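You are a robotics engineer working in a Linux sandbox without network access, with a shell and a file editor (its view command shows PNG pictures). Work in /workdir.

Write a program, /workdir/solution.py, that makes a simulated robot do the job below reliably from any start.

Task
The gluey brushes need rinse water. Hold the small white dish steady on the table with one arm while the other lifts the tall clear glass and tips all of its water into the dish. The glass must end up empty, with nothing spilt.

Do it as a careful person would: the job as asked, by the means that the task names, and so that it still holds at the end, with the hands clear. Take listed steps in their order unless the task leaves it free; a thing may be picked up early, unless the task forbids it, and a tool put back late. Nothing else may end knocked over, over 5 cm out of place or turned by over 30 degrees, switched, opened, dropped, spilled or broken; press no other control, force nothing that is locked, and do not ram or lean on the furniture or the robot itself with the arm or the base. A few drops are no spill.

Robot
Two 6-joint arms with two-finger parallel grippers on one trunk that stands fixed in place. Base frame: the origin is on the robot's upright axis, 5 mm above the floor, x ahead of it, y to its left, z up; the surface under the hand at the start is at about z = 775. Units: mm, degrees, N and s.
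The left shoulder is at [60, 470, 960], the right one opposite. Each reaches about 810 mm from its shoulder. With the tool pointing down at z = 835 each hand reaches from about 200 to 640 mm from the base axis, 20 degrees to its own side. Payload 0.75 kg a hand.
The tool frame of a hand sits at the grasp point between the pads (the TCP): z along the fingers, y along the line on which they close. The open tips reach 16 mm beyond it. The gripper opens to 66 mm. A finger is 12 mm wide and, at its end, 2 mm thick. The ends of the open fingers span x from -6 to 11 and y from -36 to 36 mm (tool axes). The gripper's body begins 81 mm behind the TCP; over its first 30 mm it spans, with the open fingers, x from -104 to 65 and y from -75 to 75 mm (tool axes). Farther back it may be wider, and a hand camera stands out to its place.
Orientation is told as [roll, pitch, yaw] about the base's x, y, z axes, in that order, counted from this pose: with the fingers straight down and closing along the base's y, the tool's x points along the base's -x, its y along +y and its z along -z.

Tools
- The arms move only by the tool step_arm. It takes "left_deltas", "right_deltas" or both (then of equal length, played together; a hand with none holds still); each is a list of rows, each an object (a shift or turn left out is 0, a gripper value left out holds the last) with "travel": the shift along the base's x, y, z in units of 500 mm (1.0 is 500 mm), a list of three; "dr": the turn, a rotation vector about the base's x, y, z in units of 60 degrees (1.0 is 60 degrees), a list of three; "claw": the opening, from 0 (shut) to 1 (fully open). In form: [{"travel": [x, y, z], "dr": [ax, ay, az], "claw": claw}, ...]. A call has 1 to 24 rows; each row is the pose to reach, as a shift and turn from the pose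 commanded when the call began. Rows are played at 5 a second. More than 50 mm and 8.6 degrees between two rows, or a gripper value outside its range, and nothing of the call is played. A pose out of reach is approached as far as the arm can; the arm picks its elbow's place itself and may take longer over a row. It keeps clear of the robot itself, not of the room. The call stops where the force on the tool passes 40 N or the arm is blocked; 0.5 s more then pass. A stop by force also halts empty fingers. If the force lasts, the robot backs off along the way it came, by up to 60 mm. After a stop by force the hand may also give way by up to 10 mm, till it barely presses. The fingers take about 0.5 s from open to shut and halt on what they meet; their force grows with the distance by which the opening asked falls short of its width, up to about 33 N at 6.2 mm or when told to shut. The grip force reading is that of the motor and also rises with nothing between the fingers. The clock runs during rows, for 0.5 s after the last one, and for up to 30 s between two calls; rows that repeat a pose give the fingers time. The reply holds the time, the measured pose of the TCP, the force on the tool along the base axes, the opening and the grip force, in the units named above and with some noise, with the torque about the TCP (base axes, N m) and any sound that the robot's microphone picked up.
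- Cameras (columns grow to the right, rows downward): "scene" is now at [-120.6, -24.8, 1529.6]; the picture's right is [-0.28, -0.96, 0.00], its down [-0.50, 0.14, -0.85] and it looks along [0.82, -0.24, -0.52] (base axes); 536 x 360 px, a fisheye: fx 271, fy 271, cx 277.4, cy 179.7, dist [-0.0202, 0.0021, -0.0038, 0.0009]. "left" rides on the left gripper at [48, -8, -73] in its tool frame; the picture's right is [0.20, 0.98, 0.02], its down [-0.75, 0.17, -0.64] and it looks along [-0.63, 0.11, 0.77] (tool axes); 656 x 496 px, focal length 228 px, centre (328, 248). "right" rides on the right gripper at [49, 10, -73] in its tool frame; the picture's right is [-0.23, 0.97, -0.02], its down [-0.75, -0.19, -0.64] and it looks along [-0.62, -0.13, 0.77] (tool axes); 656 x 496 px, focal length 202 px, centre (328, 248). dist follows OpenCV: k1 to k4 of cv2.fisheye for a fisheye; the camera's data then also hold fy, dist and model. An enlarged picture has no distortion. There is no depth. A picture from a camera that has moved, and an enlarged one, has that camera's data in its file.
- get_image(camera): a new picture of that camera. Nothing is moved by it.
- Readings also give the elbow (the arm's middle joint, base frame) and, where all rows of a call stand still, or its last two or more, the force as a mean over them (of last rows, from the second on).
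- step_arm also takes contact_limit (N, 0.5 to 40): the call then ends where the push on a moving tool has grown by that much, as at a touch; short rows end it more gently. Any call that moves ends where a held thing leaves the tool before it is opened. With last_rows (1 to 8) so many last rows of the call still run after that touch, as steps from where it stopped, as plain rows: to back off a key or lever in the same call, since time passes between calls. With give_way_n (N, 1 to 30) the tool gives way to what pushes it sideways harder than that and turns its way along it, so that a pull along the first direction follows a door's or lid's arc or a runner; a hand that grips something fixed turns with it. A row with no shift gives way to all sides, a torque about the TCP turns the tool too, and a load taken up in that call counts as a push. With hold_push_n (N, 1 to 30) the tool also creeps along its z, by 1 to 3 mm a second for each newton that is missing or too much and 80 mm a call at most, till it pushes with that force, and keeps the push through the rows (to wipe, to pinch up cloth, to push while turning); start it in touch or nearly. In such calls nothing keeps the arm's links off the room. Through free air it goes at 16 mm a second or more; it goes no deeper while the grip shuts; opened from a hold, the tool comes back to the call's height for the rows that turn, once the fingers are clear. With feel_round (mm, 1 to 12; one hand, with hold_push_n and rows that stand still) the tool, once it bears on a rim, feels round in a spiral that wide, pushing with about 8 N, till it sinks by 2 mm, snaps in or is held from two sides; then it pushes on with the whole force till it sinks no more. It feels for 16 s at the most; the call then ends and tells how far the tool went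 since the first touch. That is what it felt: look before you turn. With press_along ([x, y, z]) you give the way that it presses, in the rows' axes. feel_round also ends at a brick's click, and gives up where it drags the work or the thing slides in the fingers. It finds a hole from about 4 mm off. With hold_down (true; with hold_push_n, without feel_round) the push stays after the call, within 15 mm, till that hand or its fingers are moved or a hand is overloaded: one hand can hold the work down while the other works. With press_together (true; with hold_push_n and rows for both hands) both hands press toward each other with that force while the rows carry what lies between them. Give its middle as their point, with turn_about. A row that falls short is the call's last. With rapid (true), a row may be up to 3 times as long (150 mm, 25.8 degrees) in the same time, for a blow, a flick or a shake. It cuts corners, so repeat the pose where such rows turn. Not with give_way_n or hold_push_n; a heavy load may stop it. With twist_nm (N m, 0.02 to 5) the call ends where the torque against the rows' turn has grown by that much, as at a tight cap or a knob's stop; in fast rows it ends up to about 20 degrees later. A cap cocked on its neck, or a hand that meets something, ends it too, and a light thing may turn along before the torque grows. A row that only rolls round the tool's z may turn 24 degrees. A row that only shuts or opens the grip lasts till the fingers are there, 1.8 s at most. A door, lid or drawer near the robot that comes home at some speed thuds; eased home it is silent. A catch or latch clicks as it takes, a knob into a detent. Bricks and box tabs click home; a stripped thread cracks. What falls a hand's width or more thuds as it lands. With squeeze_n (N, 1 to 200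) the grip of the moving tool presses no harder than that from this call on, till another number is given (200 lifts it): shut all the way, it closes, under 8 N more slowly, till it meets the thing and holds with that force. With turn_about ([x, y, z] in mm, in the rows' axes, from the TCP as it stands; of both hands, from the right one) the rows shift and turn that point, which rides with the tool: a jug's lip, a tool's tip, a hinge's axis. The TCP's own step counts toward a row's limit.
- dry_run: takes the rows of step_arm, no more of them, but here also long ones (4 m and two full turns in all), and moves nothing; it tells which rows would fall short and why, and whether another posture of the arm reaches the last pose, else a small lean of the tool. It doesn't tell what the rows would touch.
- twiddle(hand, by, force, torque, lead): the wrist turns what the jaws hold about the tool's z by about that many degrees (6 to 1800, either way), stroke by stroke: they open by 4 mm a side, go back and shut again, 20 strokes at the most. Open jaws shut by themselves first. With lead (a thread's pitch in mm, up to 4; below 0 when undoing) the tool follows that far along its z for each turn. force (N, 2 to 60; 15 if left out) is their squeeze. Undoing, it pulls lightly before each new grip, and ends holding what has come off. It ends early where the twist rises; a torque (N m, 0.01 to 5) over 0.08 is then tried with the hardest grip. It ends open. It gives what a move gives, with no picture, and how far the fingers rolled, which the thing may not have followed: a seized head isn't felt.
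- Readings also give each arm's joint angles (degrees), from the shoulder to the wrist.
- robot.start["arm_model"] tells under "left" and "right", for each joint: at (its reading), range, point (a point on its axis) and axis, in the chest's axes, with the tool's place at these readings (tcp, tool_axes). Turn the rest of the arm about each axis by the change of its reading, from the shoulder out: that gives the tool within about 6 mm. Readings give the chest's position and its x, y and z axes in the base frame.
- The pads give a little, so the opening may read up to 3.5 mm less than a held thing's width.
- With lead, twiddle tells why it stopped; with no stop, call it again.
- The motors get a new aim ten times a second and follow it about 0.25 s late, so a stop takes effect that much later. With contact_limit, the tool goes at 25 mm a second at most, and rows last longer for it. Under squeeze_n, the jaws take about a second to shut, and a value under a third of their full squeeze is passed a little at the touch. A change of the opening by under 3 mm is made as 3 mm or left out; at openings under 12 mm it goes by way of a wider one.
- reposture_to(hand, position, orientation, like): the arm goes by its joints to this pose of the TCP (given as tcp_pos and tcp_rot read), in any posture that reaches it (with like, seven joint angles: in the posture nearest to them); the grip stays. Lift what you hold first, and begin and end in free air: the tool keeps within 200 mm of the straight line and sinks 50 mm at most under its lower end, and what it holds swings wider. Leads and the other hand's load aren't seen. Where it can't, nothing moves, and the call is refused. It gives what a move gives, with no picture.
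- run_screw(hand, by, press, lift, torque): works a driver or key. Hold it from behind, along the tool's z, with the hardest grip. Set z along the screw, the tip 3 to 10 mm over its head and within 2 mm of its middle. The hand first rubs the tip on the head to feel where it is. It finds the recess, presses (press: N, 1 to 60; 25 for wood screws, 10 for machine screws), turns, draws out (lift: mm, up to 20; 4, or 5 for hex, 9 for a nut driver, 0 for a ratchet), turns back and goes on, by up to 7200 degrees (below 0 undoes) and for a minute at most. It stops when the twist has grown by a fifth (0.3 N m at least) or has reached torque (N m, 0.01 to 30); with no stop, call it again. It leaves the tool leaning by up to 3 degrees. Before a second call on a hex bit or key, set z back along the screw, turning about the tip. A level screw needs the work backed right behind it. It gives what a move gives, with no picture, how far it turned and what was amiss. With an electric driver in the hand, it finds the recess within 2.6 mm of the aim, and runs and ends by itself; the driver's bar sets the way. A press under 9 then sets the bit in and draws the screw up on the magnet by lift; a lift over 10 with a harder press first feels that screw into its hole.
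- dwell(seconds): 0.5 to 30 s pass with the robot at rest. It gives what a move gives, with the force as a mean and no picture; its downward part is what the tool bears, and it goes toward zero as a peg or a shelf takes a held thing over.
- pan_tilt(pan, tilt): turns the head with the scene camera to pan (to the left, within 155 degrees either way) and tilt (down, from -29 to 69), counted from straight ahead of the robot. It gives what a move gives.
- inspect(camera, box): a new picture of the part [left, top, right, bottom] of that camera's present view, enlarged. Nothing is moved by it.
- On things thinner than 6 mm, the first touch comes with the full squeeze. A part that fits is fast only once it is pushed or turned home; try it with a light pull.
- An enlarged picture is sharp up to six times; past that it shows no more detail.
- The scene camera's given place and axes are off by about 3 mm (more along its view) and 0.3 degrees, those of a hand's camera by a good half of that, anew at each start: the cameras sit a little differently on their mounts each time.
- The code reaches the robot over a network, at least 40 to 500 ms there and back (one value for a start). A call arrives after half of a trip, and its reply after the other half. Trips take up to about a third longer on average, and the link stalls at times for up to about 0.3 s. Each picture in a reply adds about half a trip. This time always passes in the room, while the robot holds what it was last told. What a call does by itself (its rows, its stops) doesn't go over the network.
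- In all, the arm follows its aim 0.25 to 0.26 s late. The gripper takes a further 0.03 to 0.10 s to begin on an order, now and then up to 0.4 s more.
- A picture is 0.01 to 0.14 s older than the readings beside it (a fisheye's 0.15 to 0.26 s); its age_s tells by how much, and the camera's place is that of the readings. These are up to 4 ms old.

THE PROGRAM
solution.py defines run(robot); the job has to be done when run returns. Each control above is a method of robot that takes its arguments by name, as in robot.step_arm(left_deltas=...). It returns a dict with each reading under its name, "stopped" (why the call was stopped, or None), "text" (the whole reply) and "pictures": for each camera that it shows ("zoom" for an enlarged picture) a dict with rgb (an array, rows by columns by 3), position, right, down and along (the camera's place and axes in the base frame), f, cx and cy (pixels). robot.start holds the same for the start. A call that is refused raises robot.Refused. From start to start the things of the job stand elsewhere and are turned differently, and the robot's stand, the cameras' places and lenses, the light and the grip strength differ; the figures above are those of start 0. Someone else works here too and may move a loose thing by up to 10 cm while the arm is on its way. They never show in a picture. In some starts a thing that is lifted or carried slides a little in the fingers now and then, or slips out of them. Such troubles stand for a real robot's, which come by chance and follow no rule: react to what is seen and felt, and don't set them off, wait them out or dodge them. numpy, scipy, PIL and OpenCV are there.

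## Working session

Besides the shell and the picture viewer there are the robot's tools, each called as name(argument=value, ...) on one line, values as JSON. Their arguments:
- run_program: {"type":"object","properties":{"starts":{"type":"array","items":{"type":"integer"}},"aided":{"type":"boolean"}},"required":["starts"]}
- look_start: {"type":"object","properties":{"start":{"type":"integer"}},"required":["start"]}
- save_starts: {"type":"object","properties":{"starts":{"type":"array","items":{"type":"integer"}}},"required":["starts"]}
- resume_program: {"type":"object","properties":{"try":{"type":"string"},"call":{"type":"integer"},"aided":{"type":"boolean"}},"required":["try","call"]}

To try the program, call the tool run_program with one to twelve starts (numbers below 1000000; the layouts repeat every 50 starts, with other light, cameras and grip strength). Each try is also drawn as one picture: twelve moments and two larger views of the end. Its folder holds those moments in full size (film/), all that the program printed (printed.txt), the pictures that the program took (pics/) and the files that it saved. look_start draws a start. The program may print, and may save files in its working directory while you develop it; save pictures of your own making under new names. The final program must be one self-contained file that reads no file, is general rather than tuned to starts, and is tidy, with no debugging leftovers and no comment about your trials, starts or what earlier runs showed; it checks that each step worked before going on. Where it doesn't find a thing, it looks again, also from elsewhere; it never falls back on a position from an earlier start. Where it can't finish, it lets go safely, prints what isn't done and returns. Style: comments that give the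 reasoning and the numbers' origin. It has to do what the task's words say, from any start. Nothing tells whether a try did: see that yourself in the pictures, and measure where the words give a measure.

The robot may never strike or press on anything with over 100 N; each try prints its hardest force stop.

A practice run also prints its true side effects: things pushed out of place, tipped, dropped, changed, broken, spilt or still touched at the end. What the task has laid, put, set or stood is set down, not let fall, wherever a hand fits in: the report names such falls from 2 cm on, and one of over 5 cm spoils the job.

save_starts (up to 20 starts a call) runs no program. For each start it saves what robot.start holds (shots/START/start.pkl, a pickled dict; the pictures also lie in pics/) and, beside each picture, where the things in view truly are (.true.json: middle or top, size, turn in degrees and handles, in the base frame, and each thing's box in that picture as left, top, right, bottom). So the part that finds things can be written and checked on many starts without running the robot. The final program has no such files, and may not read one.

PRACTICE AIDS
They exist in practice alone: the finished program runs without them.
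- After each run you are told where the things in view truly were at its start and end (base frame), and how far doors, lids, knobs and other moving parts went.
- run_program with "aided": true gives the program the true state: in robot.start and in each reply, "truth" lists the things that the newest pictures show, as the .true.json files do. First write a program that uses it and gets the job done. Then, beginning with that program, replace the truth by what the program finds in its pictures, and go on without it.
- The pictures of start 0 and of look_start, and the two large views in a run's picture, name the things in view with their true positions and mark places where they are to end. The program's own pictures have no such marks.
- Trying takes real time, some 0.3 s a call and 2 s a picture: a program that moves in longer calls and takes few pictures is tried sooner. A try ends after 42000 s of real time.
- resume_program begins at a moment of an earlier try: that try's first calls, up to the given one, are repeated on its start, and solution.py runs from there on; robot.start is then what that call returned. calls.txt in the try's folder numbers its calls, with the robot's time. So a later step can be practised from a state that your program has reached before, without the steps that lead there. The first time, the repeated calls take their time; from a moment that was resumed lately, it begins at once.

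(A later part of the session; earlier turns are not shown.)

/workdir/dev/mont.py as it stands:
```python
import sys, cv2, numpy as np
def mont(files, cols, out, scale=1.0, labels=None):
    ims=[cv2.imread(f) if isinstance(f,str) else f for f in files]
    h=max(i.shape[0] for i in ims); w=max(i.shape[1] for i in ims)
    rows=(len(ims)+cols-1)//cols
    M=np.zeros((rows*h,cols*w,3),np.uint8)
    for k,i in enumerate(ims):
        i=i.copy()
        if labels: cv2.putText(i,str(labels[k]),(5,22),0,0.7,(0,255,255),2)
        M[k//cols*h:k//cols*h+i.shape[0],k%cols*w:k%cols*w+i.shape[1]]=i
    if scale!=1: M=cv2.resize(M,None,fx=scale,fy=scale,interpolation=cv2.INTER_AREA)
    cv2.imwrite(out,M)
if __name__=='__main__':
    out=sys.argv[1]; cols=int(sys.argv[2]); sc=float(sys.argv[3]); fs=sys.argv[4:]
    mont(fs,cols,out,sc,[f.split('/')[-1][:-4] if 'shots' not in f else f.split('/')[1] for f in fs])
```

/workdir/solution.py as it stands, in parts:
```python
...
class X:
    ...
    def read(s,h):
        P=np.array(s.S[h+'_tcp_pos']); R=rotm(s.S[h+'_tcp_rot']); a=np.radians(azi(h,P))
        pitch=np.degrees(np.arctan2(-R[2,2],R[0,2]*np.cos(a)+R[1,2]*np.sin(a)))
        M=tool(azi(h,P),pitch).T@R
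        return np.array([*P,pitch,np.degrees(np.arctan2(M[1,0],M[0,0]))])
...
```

```bash
cd /workdir && ls runs/003_start0/pics runs/004_start0/pics runs/005_start0/pics | grep -v json | tr '\n' ' '; cat solution.py | tail -40
```

```text
runs/003_start0/pics: 000_left.png 000_right.png 000_scene.png 005_scene.png 006_zoom.png 007_zoom.png 008_zoom.png 013_zoom.png  runs/004_start0/pics: 000_left.png 000_right.png 000_scene.png 005_scene.png 011_right.png 017_right.png 020_right.png 021_zoom.png 024_right.png 025_zoom.png 028_left.png 034_left.png 040_left.png 041_zoom.png 047_left.png 048_zoom.png 050_left.png 053_left.png 054_zoom.png  runs/005_start0/pics: 000_left.png 000_right.png 000_scene.png 005_scene.png 009_right.png 012_right.png 015_right.png 016_zoom.png 018_right.png 019_zoom.png 024_left.png 028_left.png 032_zoom.png 033_right.png 035_zoom.png 036_right.png 039_zoom.png 040_right.png 043_zoom.png 044_right.png 046_zoom.png 047_right.png 050_zoom.png 051_right.png 053_zoom.png 054_right.png 057_zoom.png 058_right.png 059_left.png 062_zoom.png 063_right.png 064_left.png 079_zoom.png 080_zoom.png     w=p-R[:,2]*200-SH[h]
    az=np.degrees(np.arctan2(w[1],w[0])); d=min(np.linalg.norm(w),605); a,b=305.9,300
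    inter=np.degrees(np.arccos((a*a+b*b-d*d)/(2*a*b))); e=191.3-inter
    s=np.degrees(np.arctan2(np.hypot(w[0],w[1]),w[2])-np.arccos((a*a+d*d-b*b)/(2*a*d)))-11.3
    M=(Rz(az)@Ry(s+e-90)).T@R@tool(0,0).T
    wr=sign*np.degrees(np.arccos(np.clip(M[0,0],-1,1)))
    r=np.degrees(np.arctan2(sign*M[1,0],-sign*M[2,0])); t=np.degrees(np.arctan2(sign*M[0,1],sign*M[0,2]))
    return np.array([az,s,e,r,wr,t])
def fk(h,j):
    F=Rz(j[0])@Ry(j[1]+j[2]-90); R=F@Rx(j[3])@Ry(j[4])@Rx(j[5])@tool(0,0)
    return SH[h]+Rz(j[0])@Ry(j[1]+11.3)@[0,0,305.9]+F[:,0]*300+R[:,2]*200,R
def ikp(h,q): return min((ik(h,np.array(q[:3],float),ori(h,q),s) for s in (1,-1)),key=lambda c:abs(c[3]))
def main(x):
    data=[]; C={}
    def J(h): return np.array(x.S[h+'_joint angles'])[[0,1,3,4,5,6]]*([-1,1,1,-1,1,-1] if h=='left' else 1)
    def jgo(h,j):
        p0,Rr=fk(h,C[h]); p1,R1=fk(h,j)
        n=int(np.clip(max(np.linalg.norm(p1-p0)/18,np.abs(j-C[h]).max()/3.5),5,24)); rows=[]
        for i in range(n):
            u=0.5-0.5*np.cos(np.pi*(i+1)/n); p,R=fk(h,C[h]+(j-C[h])*u)
            rows.append({'travel':list((p-p0)/500),'dr':list(Rot.from_matrix(R@Rr.T).as_rotvec(degrees=True)/60)})
        a=J(h); x.call('step_arm',**{h+'_deltas':rows}); data.append((h,C[h].copy(),j.copy(),a,J(h),x.S[h+'_tcp_pos'],x.S[h+'_tcp_rot'])); C[h]=j.copy()
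    for h in SH: C[h]=ikp(h,x.q[h])
    jgo('left',ikp('left',[400,400,1060,45,0])); jgo('right',ikp('right',[350,-400,1060,65,45]))
    jgo('left',ikp('left',[520,520,960,12,0]))
    if True:
      p0,Rr=fk('left',C['left'])
      for pitch in (12,25):
        for de in (0,-25,-45):
          for R_ in (380,350,320,290,260,220,180):
            P=SH['left']+Rz(-42)@[R_,0,-100]; R=tool(-42+de,pitch)
            r=x.r.dry_run(left_deltas=[{'travel':list((P-p0)/500),'dr':list(Rot.from_matrix(R@Rr.T).as_rotvec(degrees=True)/60)}])
            w=P-200*R[:,2]-SH['left']
            print(pitch,de,R_,'wrist',round(np.hypot(*w[:2])),ik('left',P,R,-1),r['text'][:170])
    for h,qs in (('left',[[420,520,900,12,0],[560,500,900,12,0],[700,520,900,12,60],[800,520,900,12,90],[400,400,1060,45,0]]),('right',[[300,-300,930,65,90],[350,-150,930,65,90],[450,-100,930,65,90]])):
        for q in qs:
            j=ikp(h,q); jgo(h,j)
            for d in ([1,-1,-1,1,1,1],[0]*6,[-1,-1,1,-1,-1,-1],[0]*6):
                jgo(h,j+np.array(d)*[2,6,3,3,3,3])
    pickle.dump(data,open('fric.pkl','wb'))
```

View /workdir/start0/pics/000_scene.png

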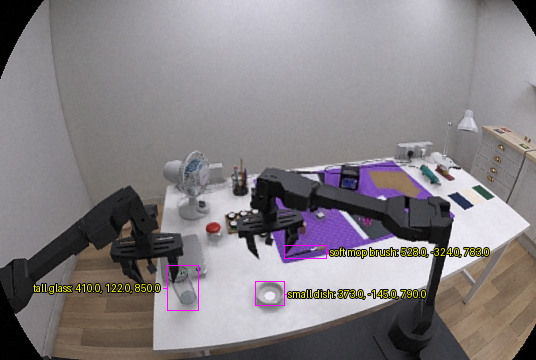

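```bash
cd /workdir && python3 dev/mont.py dev/m1.png 3 0.8 runs/003_start0/pics/005_scene.png runs/003_start0/pics/006_zoom.png runs/003_start0/pics/007_zoom.png runs/003_start0/pics/008_zoom.png runs/004_start0/pics/040_left.png runs/004_start0/pics/041_zoom.png runs/004_start0/pics/047_left.png runs/004_start0/pics/053_left.png runs/004_start0/pics/020_right.png
```

```text
(no output)
```

View /workdir/dev/m1.png

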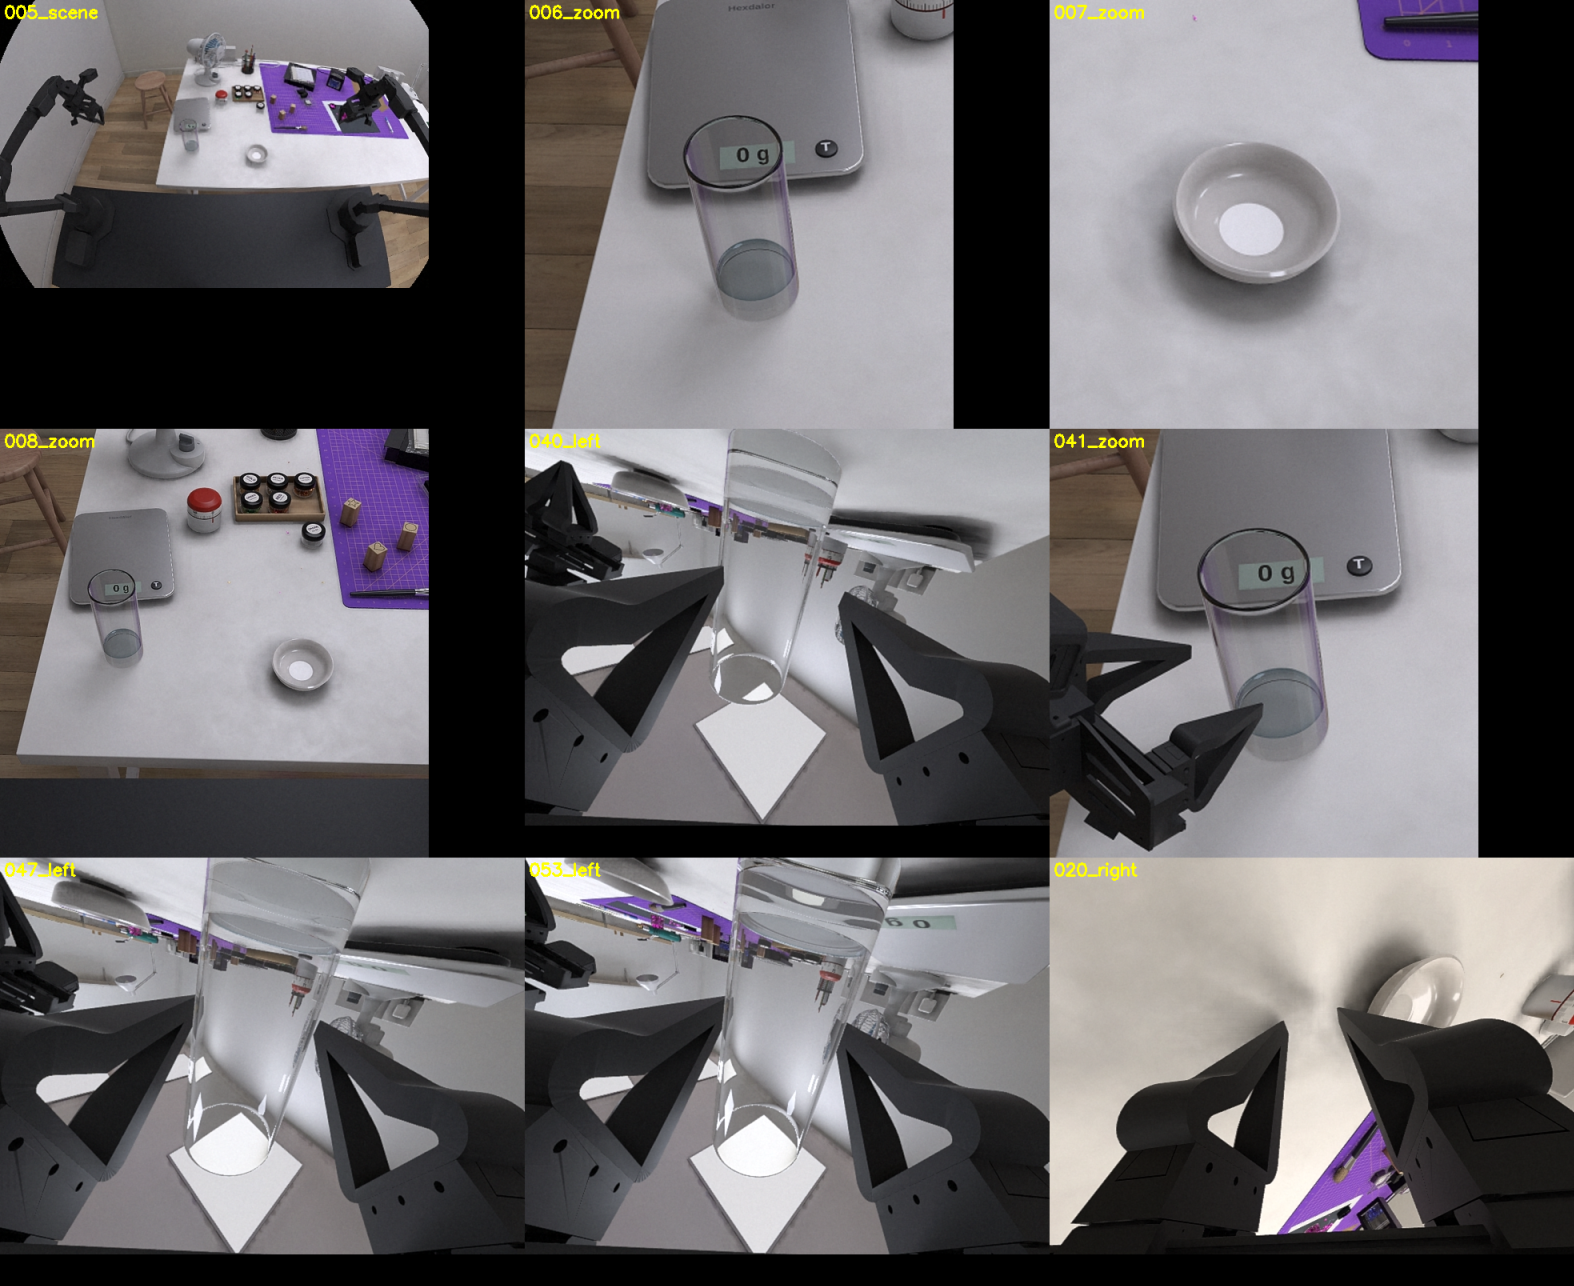

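```bash
cd /workdir && P=runs/005_start0/pics; python3 dev/mont.py dev/m1.png 4 0.65 $P/018_right.png $P/019_zoom.png $P/032_zoom.png $P/035_zoom.png $P/039_zoom.png $P/040_right.png $P/043_zoom.png $P/044_right.png $P/050_zoom.png $P/051_right.png $P/057_zoom.png $P/059_left.png
```

```text
(no output)
```

View /workdir/dev/m1.png

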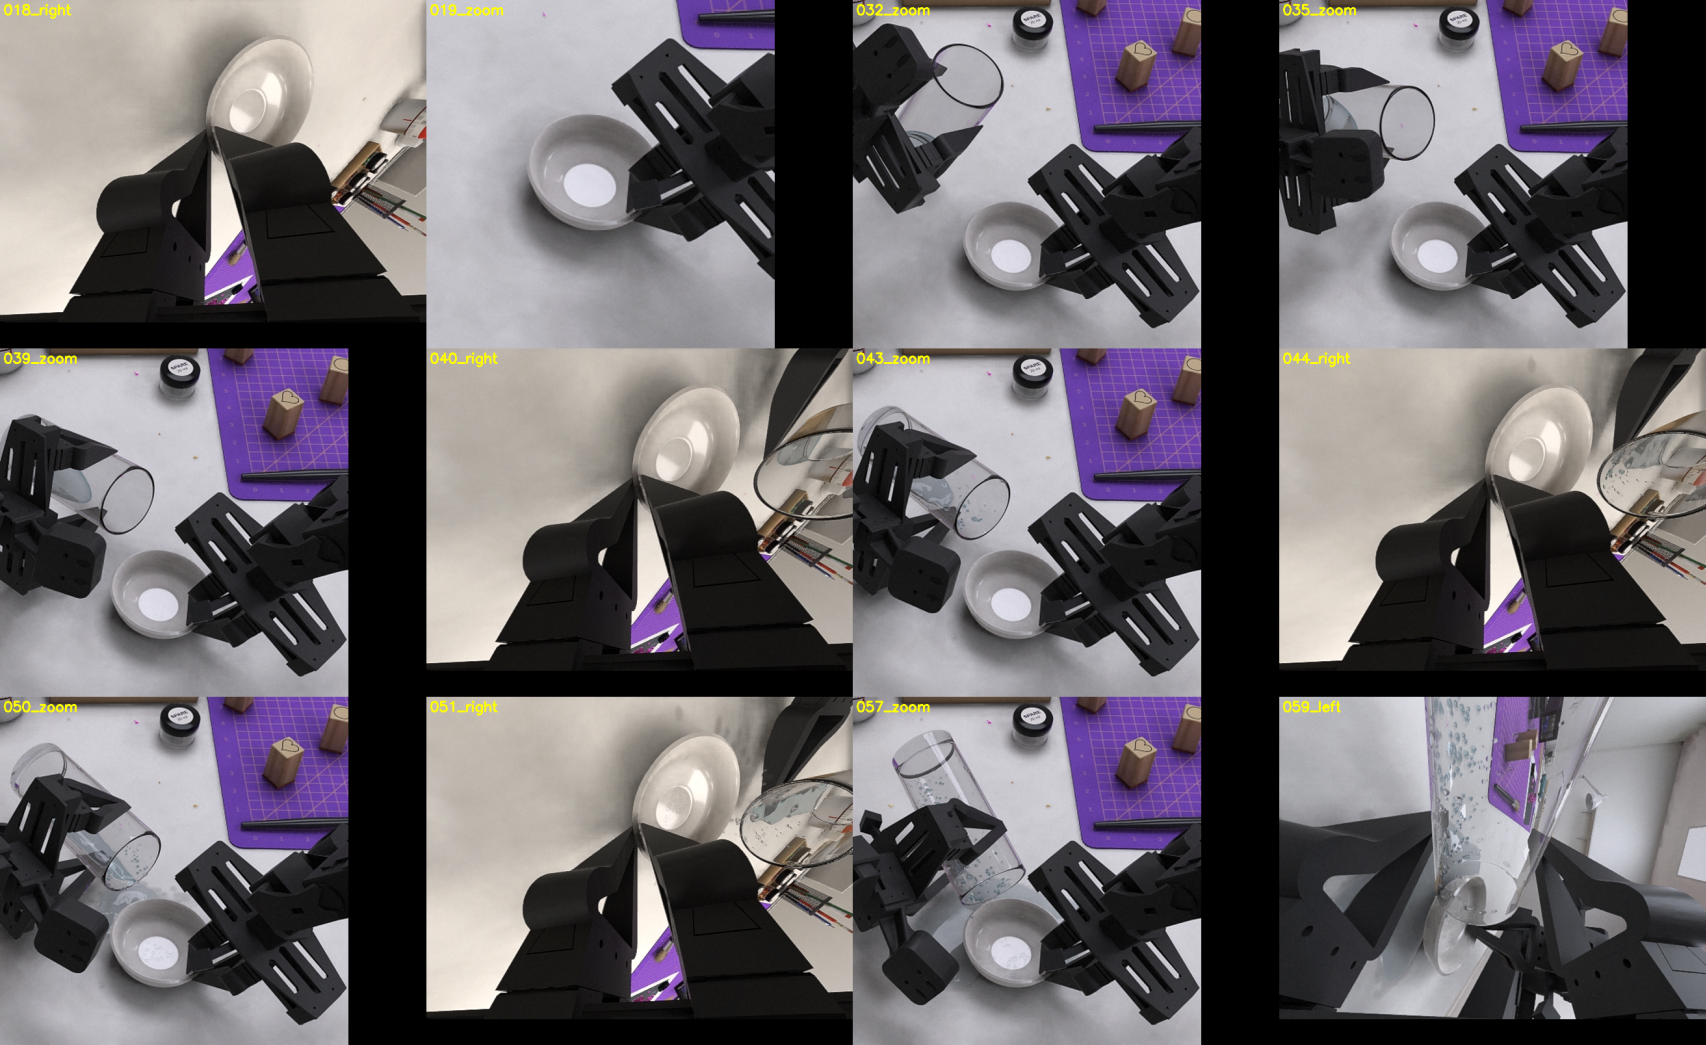

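```bash
cd /workdir && mkdir -p src && cat > src/a_motion.py <<'EOF'
import cv2
import numpy as np
from scipy.spatial.transform import Rotation

UP = np.array([0.0, 0.0, 1.0])
FINGERS_DOWN = np.diag([-1.0, 1.0, -1.0])
UPPER_ARM, ELBOW_CRANK, FOREARM, HAND = 305.9, 11.3, 300.0, 200.0


class Trouble(Exception):
    """A step did not work."""


def unit(v):
    return v / np.linalg.norm(v, axis=-1, keepdims=True)


def turn(axis, degrees):
    return Rotation.from_euler(axis, degrees, degrees=True).as_matrix()


def heading(degrees):
    return turn("z", degrees)[:, 0]


def azimuth(v):
    return np.degrees(np.arctan2(v[1], v[0]))


def angle_between(a, b):
    return np.degrees(np.arccos(np.clip(a @ b, -1, 1)))


def swing(a, b):
    """The smallest rotation that takes direction a to direction b."""
    return Rotation.align_vectors([b], [a])[0].as_matrix()


def tool_axes(yaw, pitch, roll=0.0):
    """Tool axes with the fingers heading along yaw, pitch below level, rolled about themselves."""
    return turn("z", yaw) @ turn("y", pitch - 90) @ FINGERS_DOWN @ turn("z", roll)


class Arm:
    def __init__(self, rig, side):
        self.rig, self.side = rig, side
        self.shoulder = np.array([60.0, 470.0 if side == "left" else -470.0, 960.0])
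        self.bend = -1 if side == "left" else 1
        self.command = None
        self.lag = {1: np.array([-0.3, 0.5, -0.6, -0.3, 0.0, -0.6]),
                    -1: np.array([0.3, 2.0, 0.7, 0.3, 0.6, 0.6])}

    def reading(self, name):
        return np.array(self.rig.state[f"{self.side}_{name}"])

    def pose(self):
        return self.reading("tcp_pos"), turn("xyz", self.reading("tcp_rot")) @ FINGERS_DOWN

    def joints_for(self, place, axes):
        wrist = place - HAND * axes[:, 2] - self.shoulder
        span = min(np.linalg.norm(wrist), UPPER_ARM + FOREARM - 1)
        at_elbow = np.arccos((UPPER_ARM**2 + FOREARM**2 - span**2) / (2 * UPPER_ARM * FOREARM))
        at_shoulder = np.arccos((UPPER_ARM**2 + span**2 - FOREARM**2) / (2 * UPPER_ARM * span))
        waist = azimuth(wrist)
        shoulder = angle_between(unit(wrist), UP) - np.degrees(at_shoulder) - ELBOW_CRANK
        elbow = 180 + ELBOW_CRANK - np.degrees(at_elbow)
        rest = turn("ZY", [waist, shoulder + elbow - 90]).T @ axes @ tool_axes(0, 0).T
        s = self.bend
        return np.array([waist, shoulder, elbow,
                         azimuth([-s * rest[2, 0], s * rest[1, 0]]),
                         s * np.degrees(np.arccos(np.clip(rest[0, 0], -1, 1))),
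                         azimuth([s * rest[0, 2], s * rest[0, 1]])])

    def pose_at(self, joints):
        waist, shoulder, elbow = joints[:3]
        forearm = turn("ZY", [waist, shoulder + elbow - 90])
        axes = forearm @ turn("XYX", joints[3:]) @ tool_axes(0, 0)
        upper = turn("ZY", [waist, shoulder + ELBOW_CRANK])[:, 2]
        return self.shoulder + UPPER_ARM * upper + FOREARM * forearm[:, 0] + HAND * axes[:, 2], axes

    def jump(self, place, axes):
        joints = self.joints_for(place, axes)
        like = np.insert(joints * [self.bend, 1, 1, self.bend, 1, self.bend], 2, 0)
        angles = Rotation.from_matrix(axes @ FINGERS_DOWN).as_euler("xyz", degrees=True)
        reply = self.rig.call("reposture_to", hand=self.side, position=list(map(float, place)),
                              orientation=angles.tolist(), like=like.tolist())
        self.command = joints
        self.check(reply)

    def check(self, reply):
        if reply["stopped"] or "out of reach" in reply["text"]:
            self.command = self.joints_for(*self.pose())
            raise Trouble(f"the {self.side} arm stopped: {reply['stopped'] or 'out of reach'}")

    def play(self, commands, claw=None, **options):
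        for first in range(0, len(commands), 24):
            place0, axes0 = self.pose_at(self.command)
            rows = []
            for self.command in commands[first:first + 24]:
                place, axes = self.pose_at(self.command)
                spin = Rotation.from_matrix(axes @ axes0.T).as_rotvec(degrees=True)
                rows.append({"travel": ((place - place0) / 500).tolist(), "dr": (spin / 60).tolist()})
                if claw is not None:
                    rows[-1]["claw"] = claw
            self.check(self.rig.call("step_arm", **{f"{self.side}_deltas": rows}, **options))

    def follow(self, poses, **options):
        start = self.joints_for(*self.pose())
        at, lag, way = start, start - self.command, np.zeros(6)
        commands = [self.command]
        for pose in list(poses) + [poses[-1]]:
            step = self.joints_for(*pose) - at
            step[np.abs(step) < [0.08, 0.12, 0.15, 0.5, 0.3, 0.5]] = 0
            at = at + step
            way = np.where(step != 0, np.sign(step), way)
            wanted = np.select([way > 0, way < 0], [self.lag[1], self.lag[-1]], lag)
            lag = lag + np.clip(wanted - lag, -1.2, 1.2)
            (place0, axes0), (place1, axes1) = self.pose_at(commands[-1]), self.pose_at(at - lag)
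            parts = max(np.linalg.norm(place1 - place0) / 45,
                        np.degrees(Rotation.from_matrix(axes1 @ axes0.T).magnitude()) / 8)
            commands.extend(np.linspace(commands[-1], at - lag, int(parts) + 2)[1:])
        self.play(commands[1:], **options)
        end = self.joints_for(*self.pose())
        stuck = np.abs(end - start) < 0.06
        seen = end - self.command - way * stuck * [0.1, 0.3, 0.3, 0.2, 0.2, 0.2]
        for sign in (1, -1):
            self.lag[sign] = np.where(way == sign, seen, self.lag[sign])
        self.rig.note("move", side=self.side, start=start, goal=self.joints_for(*poses[-1]), end=end, command=self.command, way=way, miss=self.pose()[0] - poses[-1][0])

    def move(self, place, axes=None, speed=120, within=None, **options):
        axes = self.pose()[1] if axes is None else axes
        for _ in range(5):
            place0, axes0 = self.pose()
            spin = Rotation.from_matrix(axes @ axes0.T).as_rotvec()
            length = max(np.linalg.norm(place - place0), HAND * np.linalg.norm(spin))
            self.follow([(place0 + u * (place - place0), Rotation.from_rotvec(u * spin).as_matrix() @ axes0)
                         for u in eased(length / speed)], **options)
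            if within is None or np.linalg.norm(self.pose()[0] - place) < within:
                break

    def grip(self, claw, rows=4, **options):
        self.play([self.command] * rows, claw, **options)


def eased(seconds):
    rows = max(3, int(np.ceil(5 * seconds)))
    return (1 - np.cos(np.pi * np.arange(1, rows + 1) / rows)) / 2
EOF
cat > dev/survey.py <<'EOF'

import pickle
def proj(p,X):
    X=np.atleast_2d(X)-p['position']; c=np.stack([X@p['right'],X@p['down'],X@p['along']],1)
    if p.get('model')=='fisheye':
        r=np.hypot(c[:,0],c[:,1]); t=np.arctan2(r,c[:,2]); k=p['dist']
        td=t*(1+k[0]*t**2+k[1]*t**4+k[2]*t**6+k[3]*t**8); s=td/r
    else: s=1/c[:,2]
    return np.stack([p['cx']+p['f']*c[:,0]*s,p['cy']+p['f']*c[:,1]*s],1)
class Rig:
    def __init__(s,robot): s.robot=robot; s.state=dict(robot.start); s.log=[]; s.truth={}
    def call(s,name,tag='',**k):
        r=getattr(s.robot,name)(**k); s.state.update(r)
        for t in r.get('truth',[]): s.truth[t['name']]=t
        s.log.append(dict(r,call=name,tag=tag,T=dict(s.truth),state={k:v for k,v in s.state.items() if k not in('pictures','truth','text')})); return r
    def note(s,tag,**k): s.log.append(dict(k,call='note',tag=tag))
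def run(robot):
    g=Rig(robot)
    try: main(g)
    finally: pickle.dump(g.log,open('log.pkl','wb'))
def main(g):
    L,R=Arm(g,'left'),Arm(g,'right')
    L.jump(L.shoulder+440*heading(5)+90*UP,tool_axes(5,10))
    R.jump(np.array([340,-440,1060.]),tool_axes(6,70,45))
    g.call('pan_tilt',pan=0,tilt=52)
    sc=g.call('get_image','scene',camera='scene')['pictures']['scene']
    def zoom(P,half,tag):
        u,v=proj(sc,P)[0]; h=half*sc['f']/np.linalg.norm(P-sc['position'])
        g.call('inspect',tag,camera='scene',box=[int(u-h),int(v-h),int(u+h),int(v+h)])
    zoom(np.array([400,190,820.]),260,'tileL'); zoom(np.array([420,-170,800.]),260,'tileR')
    G=np.array(g.truth['tall glass']['centre'])-75*UP; D=np.array(g.truth['small dish']['centre']); D[2]=G[2]
    zoom(G+90*UP,110,'glass'); zoom(D+20*UP,90,'dish')
    al=azimuth(D-L.shoulder)-90+8
    al=max(al,-150)
    A=tool_axes(al+180,70,90)@turn('y',20); P=D+43*heading(al)+30*UP
    R.jump(P+170*UP,A)
    R.move(P+65*UP,A,claw=0.5); g.call('get_image','r65',camera='right')
    R.move(P+32*UP,A,within=2.5); g.call('get_image','r32',camera='right')
    zoom(D+20*UP,90,'dish2')
    az=azimuth(G-L.shoulder); r=np.linalg.norm((G-L.shoulder)[:2])
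    for de in range(0,-70,-5):
        if min(np.linalg.norm((G-b*heading(az+de)-L.shoulder)[:2]) for b in (197,235,272))>=150: break
    B=tool_axes(az+de,10); Q=G+82*UP; u=heading(az+de)
    L.jump(Q-75*u+130*UP,B)
    L.move(Q-75*u+8*UP,B,within=4); g.call('get_image','l75',camera='left')
    L.move(Q-58*u+4*UP,B,within=2); g.call('get_image','l58',camera='left')
    zoom(G+90*UP,110,'glass2')
EOF
cat src/a_motion.py dev/survey.py > solution.py
```

```text
(no output)
```

run_program(starts=[19,38], aided=true)

```text
start 19: the program crashed; ended at 18 s after 17 calls; force stops 0; side effects: none; picture: runs/007_start19/film.png
truly, at the start (base frame, mm): tall glass middle [261.0, 276.0, 857.0], turned 132.0 degrees; small dish middle [406.0, 71.0, 797.0], turned -135.0 degrees; magenta flake jar middle [591.0, -494.0, 799.0], turned -90.0 degrees; large black card middle [606.0, -592.0, 785.0], its own corners [[487.0, -459.0, 785.0], [511.0, -744.0, 785.0], [726.0, -726.0, 785.0], [702.0, -441.0, 785.0]], 100% lying open; paper sheet middle [627.0, -562.0, 784.0], its own corners [[505.0, -434.0, 784.0], [533.0, -712.0, 784.0], [748.0, -690.0, 784.0], [720.0, -412.0, 784.0]], 100% lying open; paper sheet middle [636.0, -563.0, 785.0], its own corners [[514.0, -434.0, 785.0], [542.0, -712.0, 785.0], [757.0, -691.0, 788.0], [729.0, -413.0, 785.0]], 100% lying open; soft mop brush middle [504.0, -175.0, 791.0], turned -169.0 degrees; jar lid middle [684.0, -465.0, 791.0], turned -130.0 degrees; pad lid middle [692.0, -311.0, 797.0], turned -79.0 degrees; mini stamp pad middle [692.0, -311.0, 793.0], turned -79.0 degrees; ring stamp middle [572.0, -170.0, 807.0], turned -105.0 degrees
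truly, at the end (base frame, mm): tall glass middle [261.0, 276.0, 857.0], turned 132.0 degrees; small dish middle [431.0, 22.0, 797.0], turned -134.0 degrees; kitchen scale tare button middle [555.0, 203.0, 801.0], slid to -0.0 (shut 0.0, open 2.0); heart stamp middle [575.0, -115.0, 807.0], turned -132.0 degrees; dial middle [617.0, 125.0, 830.0], turned to 0.0 degrees (shut 0.0, open 355.0); jar lid middle [623.0, -28.0, 805.0], turned -120.0 degrees; kitchen timer middle [617.0, 125.0, 799.0], turned -85.0 degrees; empty jar middle [623.0, -28.0, 796.0], turned -120.0 degrees; soft mop brush middle [504.0, -175.0, 791.0], turned -169.0 degrees; kitchen scale middle [614.0, 286.0, 791.0], turned -68.0 degrees; jar lid middle [725.0, 42.0, 809.0], turned -49.0 degrees; jar lid middle [740.0, 91.0, 809.0], turned -74.0 degrees; wooden jar tray middle [751.0, 34.0, 791.0], turned -107.0 degrees; jar lid middle [762.0, -24.0, 809.0], turned -99.0 degrees; jar lid middle [777.0, 26.0, 809.0], turned -124.0 degrees; star stamp middle [723.0, -164.0, 807.0], turned -103.0 degrees
truly, parts that move: dial turns from 0 (shut) to 355 (open) degrees: 0 at the start, 0 to 0 on the way, 0 at the end; kitchen scale tare button slides from 0 (shut) to 2 (open) mm: -0 at the start, -0 to -0 on the way, -0 at the end
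Traceback (most recent call last):
  File "solution.py", line 166, in run
    try: main(g)
         ~~~~^^^
  File "solution.py", line 192, in main
    L.move(Q-75*u+8*UP,B,within=4); g.call('get_image','l75',camera='left')
    ~~~~~~^^^^^^^^^^^^^^^^^^^^^^^^
  File "solution.py", line 136, in move
    self.follow([(place0 + u * (place - place0), Rotation.from_rotvec(u * spin).as_matrix() @ axes0)
    ~~~~~~~~~~~^^^^^^^^^^^^^^^^^^^^^^^^^^^^^^^^^^^^^^^^^^^^^^^^^^^^^^^^^^^^^^^^^^^^^^^^^^^^^^^^^^^^^
  File "solution.py", line 122, in follow
    self.play(commands[1:], **options)
    ~~~~~~~~~^^^^^^^^^^^^^^^^^^^^^^^^^
  File "solution.py", line 105, in play
    self.check(self.rig.call("step_arm", **{f"{self.side}_deltas": rows}, **options))
    ~~~~~~~~~~^^^^^^^^^^^^^^^^^^^^^^^^^^^^^^^^^^^^^^^^^^^^^^^^^^^^^^^^^^^^^^^^^^^^^^^
  File "solution.py", line 93, in check
    raise Trouble(f"the {self.side} arm stopped: {reply['stopped'] or 'out of reach'}")
<run_path>.Trouble: the left arm stopped: out of reach

start 38: the program ran to its end; ended at 26 s after 25 calls; force stops 0; side effects: none; picture: runs/007_start38/film.png
truly, at the start (base frame, mm): tall glass middle [527.0, -14.0, 857.0], turned -129.0 degrees; small dish middle [367.0, 23.0, 797.0], turned 68.0 degrees; soft mop brush middle [594.0, -226.0, 791.0], turned -10.0 degrees; heart stamp middle [687.0, -168.0, 806.0], turned -77.0 degrees
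truly, at the end (base frame, mm): tall glass middle [527.0, -14.0, 857.0], turned -129.0 degrees; small dish middle [367.0, 23.0, 797.0], turned 68.0 degrees; dial middle [736.0, 48.0, 830.0], turned to 0.0 degrees (shut 0.0, open 355.0); kitchen timer middle [736.0, 48.0, 799.0], turned -26.0 degrees; jar lid middle [712.0, -107.0, 805.0], turned -86.0 degrees; empty jar middle [712.0, -107.0, 795.0], turned -86.0 degrees; heart stamp middle [687.0, -168.0, 806.0], turned -77.0 degrees; kitchen scale middle [682.0, 234.0, 791.0], turned -90.0 degrees; soft mop brush middle [594.0, -226.0, 791.0], turned -10.0 degrees; jar lid middle [840.0, 3.0, 809.0], turned -38.0 degrees; green flake jar middle [840.0, 3.0, 799.0], turned -38.0 degrees; star stamp middle [750.0, -226.0, 806.0], turned -109.0 degrees; ring stamp middle [703.0, -279.0, 806.0], turned -63.0 degrees; jar lid middle [857.0, -46.0, 809.0], turned -13.0 degrees; red flake jar middle [857.0, -46.0, 799.0], turned -13.0 degrees; jar lid middle [891.0, 21.0, 809.0], turned -113.0 degrees
truly, parts that move: kitchen scale tare button slides from 0 (shut) to 2 (open) mm: -0 at the start, -0 to -0 on the way, -0 at the end; dial turns from 0 (shut) to 355 (open) degrees: 0 at the start, 0 to 0 on the way, 0 at the end
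```

```bash
cd /workdir && cat > dev/moves.py <<'EOF'
import pickle,sys,numpy as np
np.set_printoptions(precision=1,suppress=True,linewidth=200)
L=pickle.load(open(sys.argv[1]+'/log.pkl','rb'))
for e in L:
    if e['call']=='note' and e['tag']=='move':
        print(e['side'][0],'goal',e['goal'].round(0),'d',(e['goal']-e['start']),'err',e['end']-e['goal'],'lag',e['end']-e['command'],'miss',e['miss'])
    elif e['call']!='note' and (e.get('stopped') or 'reach' in e['text']): print(e['text'][:300], e['left_joint angles'],e['right_joint angles'])
EOF
python3 dev/moves.py runs/007_start19; python3 dev/moves.py runs/007_start38; ls runs/007_start38/pics/*.png
```

```text
r goal [52. 41. 67. 24. 54. 78.] d [  0.2   4.1  11.6   3.7 -15.8  -6.8] err [ 0.1  0.1  0.2 -0.1 -0.1 -0.6] lag [-0.1  0.6 -0.4 -0.   0.5 -0. ] miss [-1.5 -0.3 -2.3]
r goal [52. 44. 68. 25. 50. 76.] d [-0.1  2.5  1.7  1.6 -4.  -1.8] err [-0.2 -0.3  0.3 -0.6 -0.1  0.6] lag [ 0.1  0.3 -0.1 -0.2  0.5  0.1] miss [ 2.  -2.6  0.6]
r goal [52. 44. 68. 25. 50. 76.] d [ 0.2  0.3 -0.3  0.6  0.1 -0.6] err [-0.  -0.1  0.1  0.  -0.3  0. ] lag [-0.1  0.3  0.8 -0.1  0.2  0.1] miss [0.8 0.  0.1]
time: 18.1
left_tcp_pos: [249.8, 350.3, 895.1]
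left_tcp_rot: [0.5, -80.0, -79.3]
left_ft_force: [-3.8, -4.2, 11.5]
left_ft_torque: [0.09, 0.47, -0.35]
left_opening: 66.0
left_gripper_force: 0.0
left_joint angles: [-25.9, 17.3, 0.0, 158.5, -105.3, -81.1, 4.0]
left_elbow: [190.9, 533.9, 1229.1]
left h [-25.9, 17.3, 0.0, 158.5, -105.3, -81.1, 4.0] [51.7, 43.9, 0.0, 68.5, 25.5, 49.3, 75.6]
r goal [53. 29. 90. 25. 41. 82.] d [  0.1   6.7   9.2   5.9 -16.1  -8.2] err [ 0.2 -0.3  0.4 -0.2 -0.1 -0.4] lag [-0.1  0.2 -0.2 -0.5  0.5  0.2] miss [-1.9 -0.8  0.4]
r goal [53. 32. 91. 27. 37. 78.] d [-0.2  3.5  1.2  2.8 -4.2 -2.9] err [-0.2  0.2 -0.1  0.3  0.  -0. ] lag [ 0.1  0.4 -0.3 -0.2  0.5  0.2] miss [ 1.1 -0.5 -1.3]
l goal [-46.  39. 108.   0. -46.  -0.] d [ -0.3  16.9  -0.4  -0.3 -17.8   0.2] err [-0.3 -0.2 -0.1 -0.   0.1  0.1] lag [ 0.   0.3  0.6 -0.   0.7  0.1] miss [-1.5 -2.8  2.5]
l goal [-46.  39. 108.   0. -46.  -0.] d [ 0.3  0.2  0.1  0.  -0.1 -0.1] err [ 0.  -0.1 -0.2  0.3 -0.1 -0. ] lag [-0.2  0.3  0.5  0.3  0.5 -0. ] miss [ 0.4 -1.   2. ]
l goal [-46.  41. 103.   0. -44.  -0.] d [-0.   2.5 -4.3 -0.3  2.1  0. ] err [0.2 0.  0.2 0.2 0.  0.1] lag [-0.   0.3  0.7  0.2  0.   0.1] miss [ 0.6  1.8 -1.4]
l goal [-46.  41. 103.   0. -44.  -0.] d [-0.2 -0.  -0.2 -0.2 -0.  -0.1] err [ 0.1 -0.   0.2 -0.   0.3  0.1] lag [ 0.1  0.3  0.9 -0.   0.3  0.1] miss [ 0.3  1.8 -2.2]
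l goal [-46.  41. 103.   0. -44.  -0.] d [-0.1  0.  -0.2  0.  -0.3 -0.1] err [-0.1  0.  -0.3 -0.5 -0.4  0.3] lag [-0.1  0.3  0.9 -0.5  0.3  0.3] miss [ 1.1 -1.2  3.1]
l goal [-46.  41. 103.   0. -44.  -0.] d [ 0.1 -0.   0.3  0.5  0.4 -0.3] err [ 0.   0.   0.7 -0.  -0.2  0.1] lag [-0.1  0.3  0.1 -0.  -0.1  0.1] miss [-1.9  2.5 -3.8]
l goal [-46.  41. 103.  -0. -44.  -0.] d [-0.  -0.  -0.7  0.   0.2 -0.1] err [ 0.   0.  -0.  -0.3  0.2  0.2] lag [-0.1  0.3  0.9 -0.3  0.3  0.2] miss [ 0.7  0.8 -0.9]
runs/007_start38/pics/000_left.png
runs/007_start38/pics/000_right.png
runs/007_start38/pics/000_scene.png
runs/007_start38/pics/005_scene.png
runs/007_start38/pics/006_zoom.png
runs/007_start38/pics/007_zoom.png
runs/007_start38/pics/008_zoom.png
runs/007_start38/pics/009_zoom.png
runs/007_start38/pics/012_right.png
runs/007_start38/pics/015_right.png
runs/007_start38/pics/016_zoom.png
runs/007_start38/pics/021_left.png
runs/007_start38/pics/028_left.png
runs/007_start38/pics/029_zoom.png
```

View /workdir/runs/007_start19/film.png

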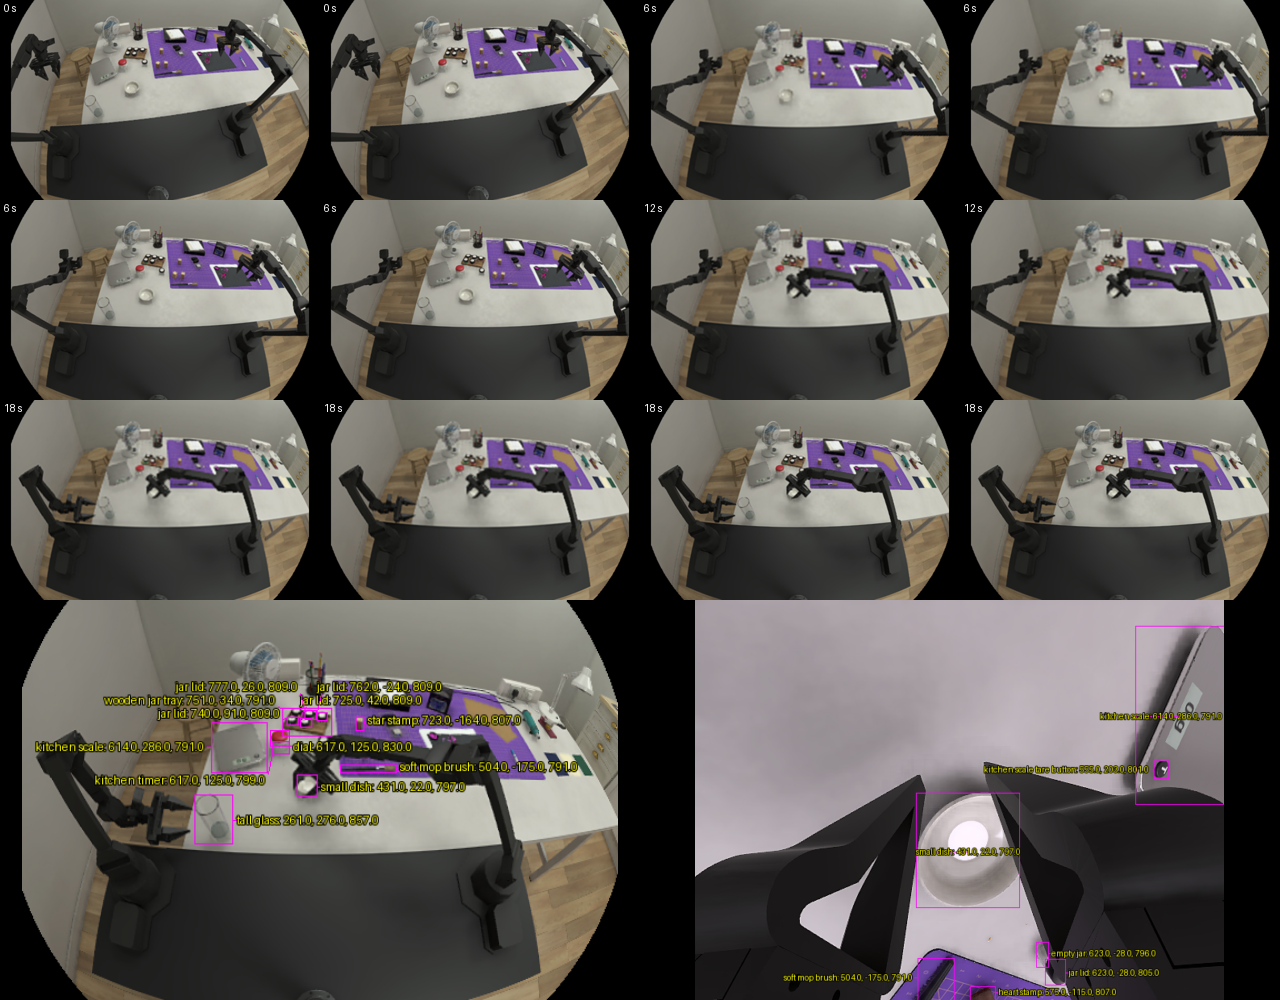

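```bash
cd /workdir && python3 - <<'EOF'
import pickle
L=pickle.load(open('runs/007_start19/log.pkl','rb'))
print(L[-1]['text']); print(L[-2]['text'][:330])
EOF
tail -2 runs/007_start19/calls.txt | cut -c1-1500; P=runs/007_start38/pics; python3 dev/mont.py dev/m1.png 4 0.65 $P/006_zoom.png $P/007_zoom.png $P/008_zoom.png $P/009_zoom.png $P/012_right.png $P/015_right.png $P/016_zoom.png $P/021_left.png $P/028_left.png $P/029_zoom.png
```

```text
time: 18.1
left_tcp_pos: [249.8, 350.3, 895.1]
left_tcp_rot: [0.5, -80.0, -79.3]
left_ft_force: [-3.8, -4.2, 11.5]
left_ft_torque: [0.09, 0.47, -0.35]
left_opening: 66.0
left_gripper_force: 0.0
left_joint angles: [-25.9, 17.3, 0.0, 158.5, -105.3, -81.1, 4.0]
left_elbow: [190.9, 533.9, 1229.1]
left hand out of reach, approached as far as the arm can: row 4 (row 4: the arm would meet the robot's body; short by 8.0 mm and 0.0 degrees)
right_tcp_pos: [378.5, 38.7, 844.1]
right_tcp_rot: [21.4, 18.7, -34.1]
right_ft_force: [-11.2, -14.5, 3.1]
right_ft_torque: [-0.3, 0.13, 0.15]
right_opening: 33.0
right_gripper_force: 0.1
right_joint angles: [51.7, 43.9, 0.0, 68.5, 25.5, 49.3, 75.6]
right_elbow: [216.2, -273.1, 1135.0]
left joints allow a turn about the tool's z of: [0.0, -130.0]
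chest position: [-0.1, -0.1, 960.0]
chest axes: [[1.0, 0.0, 0.0], [0.0, 1.0, 0.0], [0.0, 0.0, 1.0]]
head pan, tilt: [0.0, 52.0]
time: 16.7
left_tcp_pos: [248.7, 350.4, 991.6]
left_tcp_rot: [-2.7, -79.9, -76.2]
left_ft_force: [12.1, 2.5, -5.3]
left_ft_torque: [0.26, -0.02, 0.32]
left_opening: 66.0
left_gripper_force: 0.1
left_joint angles: [-25.9, -13.8, 0.0, 156.6, -107.9, -90.7, 36.2]
left_elbow: [48.0, 463.9, 1266.1]
right_tcp_pos: [378.5, 38.7, 844.1]
16 16.7 s reposture_to
17 18.1 s step_arm
```

View /workdir/dev/m1.png

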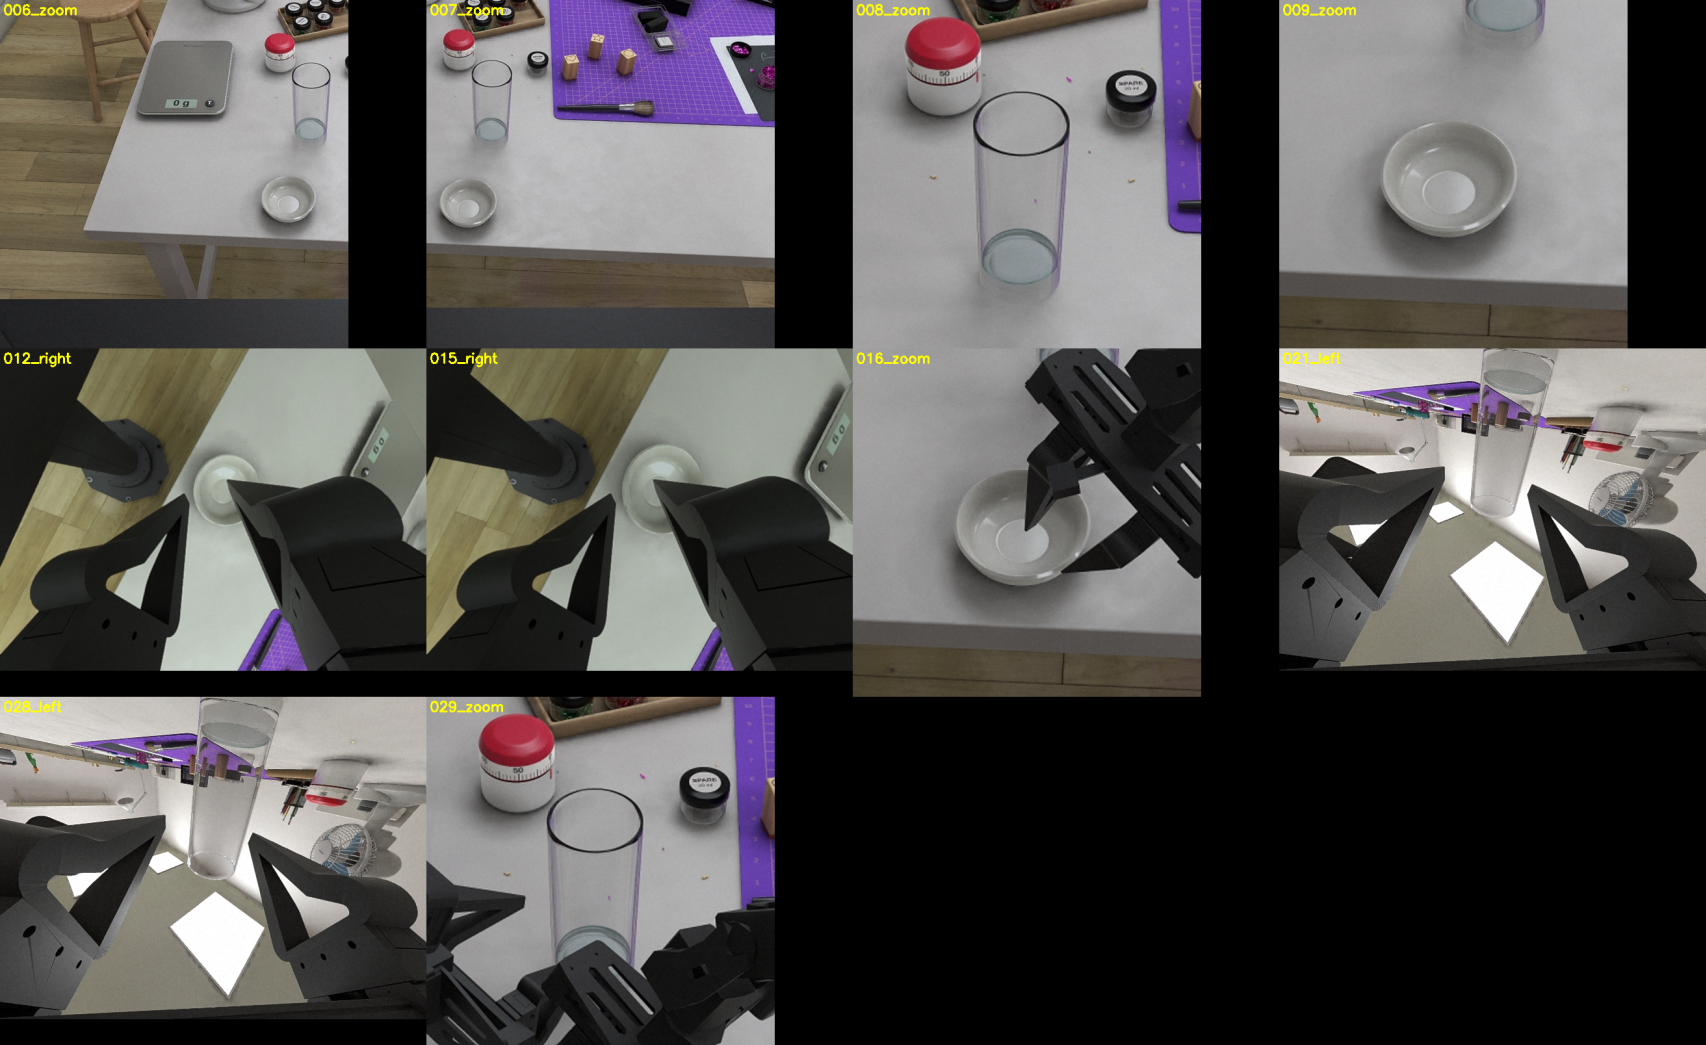

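```bash
cd /workdir && python3 - <<'EOF'
s=open('dev/survey.py').read()
s=s.replace("""    R.move(P+65*UP,A,claw=0.5); g.call('get_image','r65',camera='right')
    R.move(P+32*UP,A,within=2.5); g.call('get_image','r32',camera='right')
""","""    side=unit(A[:,0]*[1,1,0])
    R.move(P+35*UP-50*side,A,claw=0.5); p=g.call('get_image','r35',camera='right')['pictures']['right']
    u,v=proj(p,D+25*UP)[0]; h=110
    g.call('inspect','r35z',camera='right',box=[max(0,int(u-h)),max(0,int(v-h)),int(u+h),int(v+h)])
""")
s=s.replace("""        if min(np.linalg.norm((G-b*heading(az+de)-L.shoulder)[:2]) for b in (197,235,272))>=150: break""",
"""        if all(np.linalg.norm((G-b*heading(az+de)-L.shoulder)[:2])>m for b,m in ((165,215),(267,140))): break""")
s=s.replace("""    L.jump(Q-75*u+130*UP,B)
    L.move(Q-75*u+8*UP,B,within=4); g.call('get_image','l75',camera='left')
    L.move(Q-58*u+4*UP,B,within=2); g.call('get_image','l58',camera='left')
""","""    L.jump(Q-70*u+130*UP,B)
    L.move(Q-70*u+8*UP,B); g.call('get_image','l75',camera='left')
    L.move(Q-52*u+4*UP,B); g.call('get_image','l58',camera='left')
""")
open('dev/survey.py','w').write(s)
EOF
cat src/a_motion.py dev/survey.py > solution.py
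```

```text
(no output)
```

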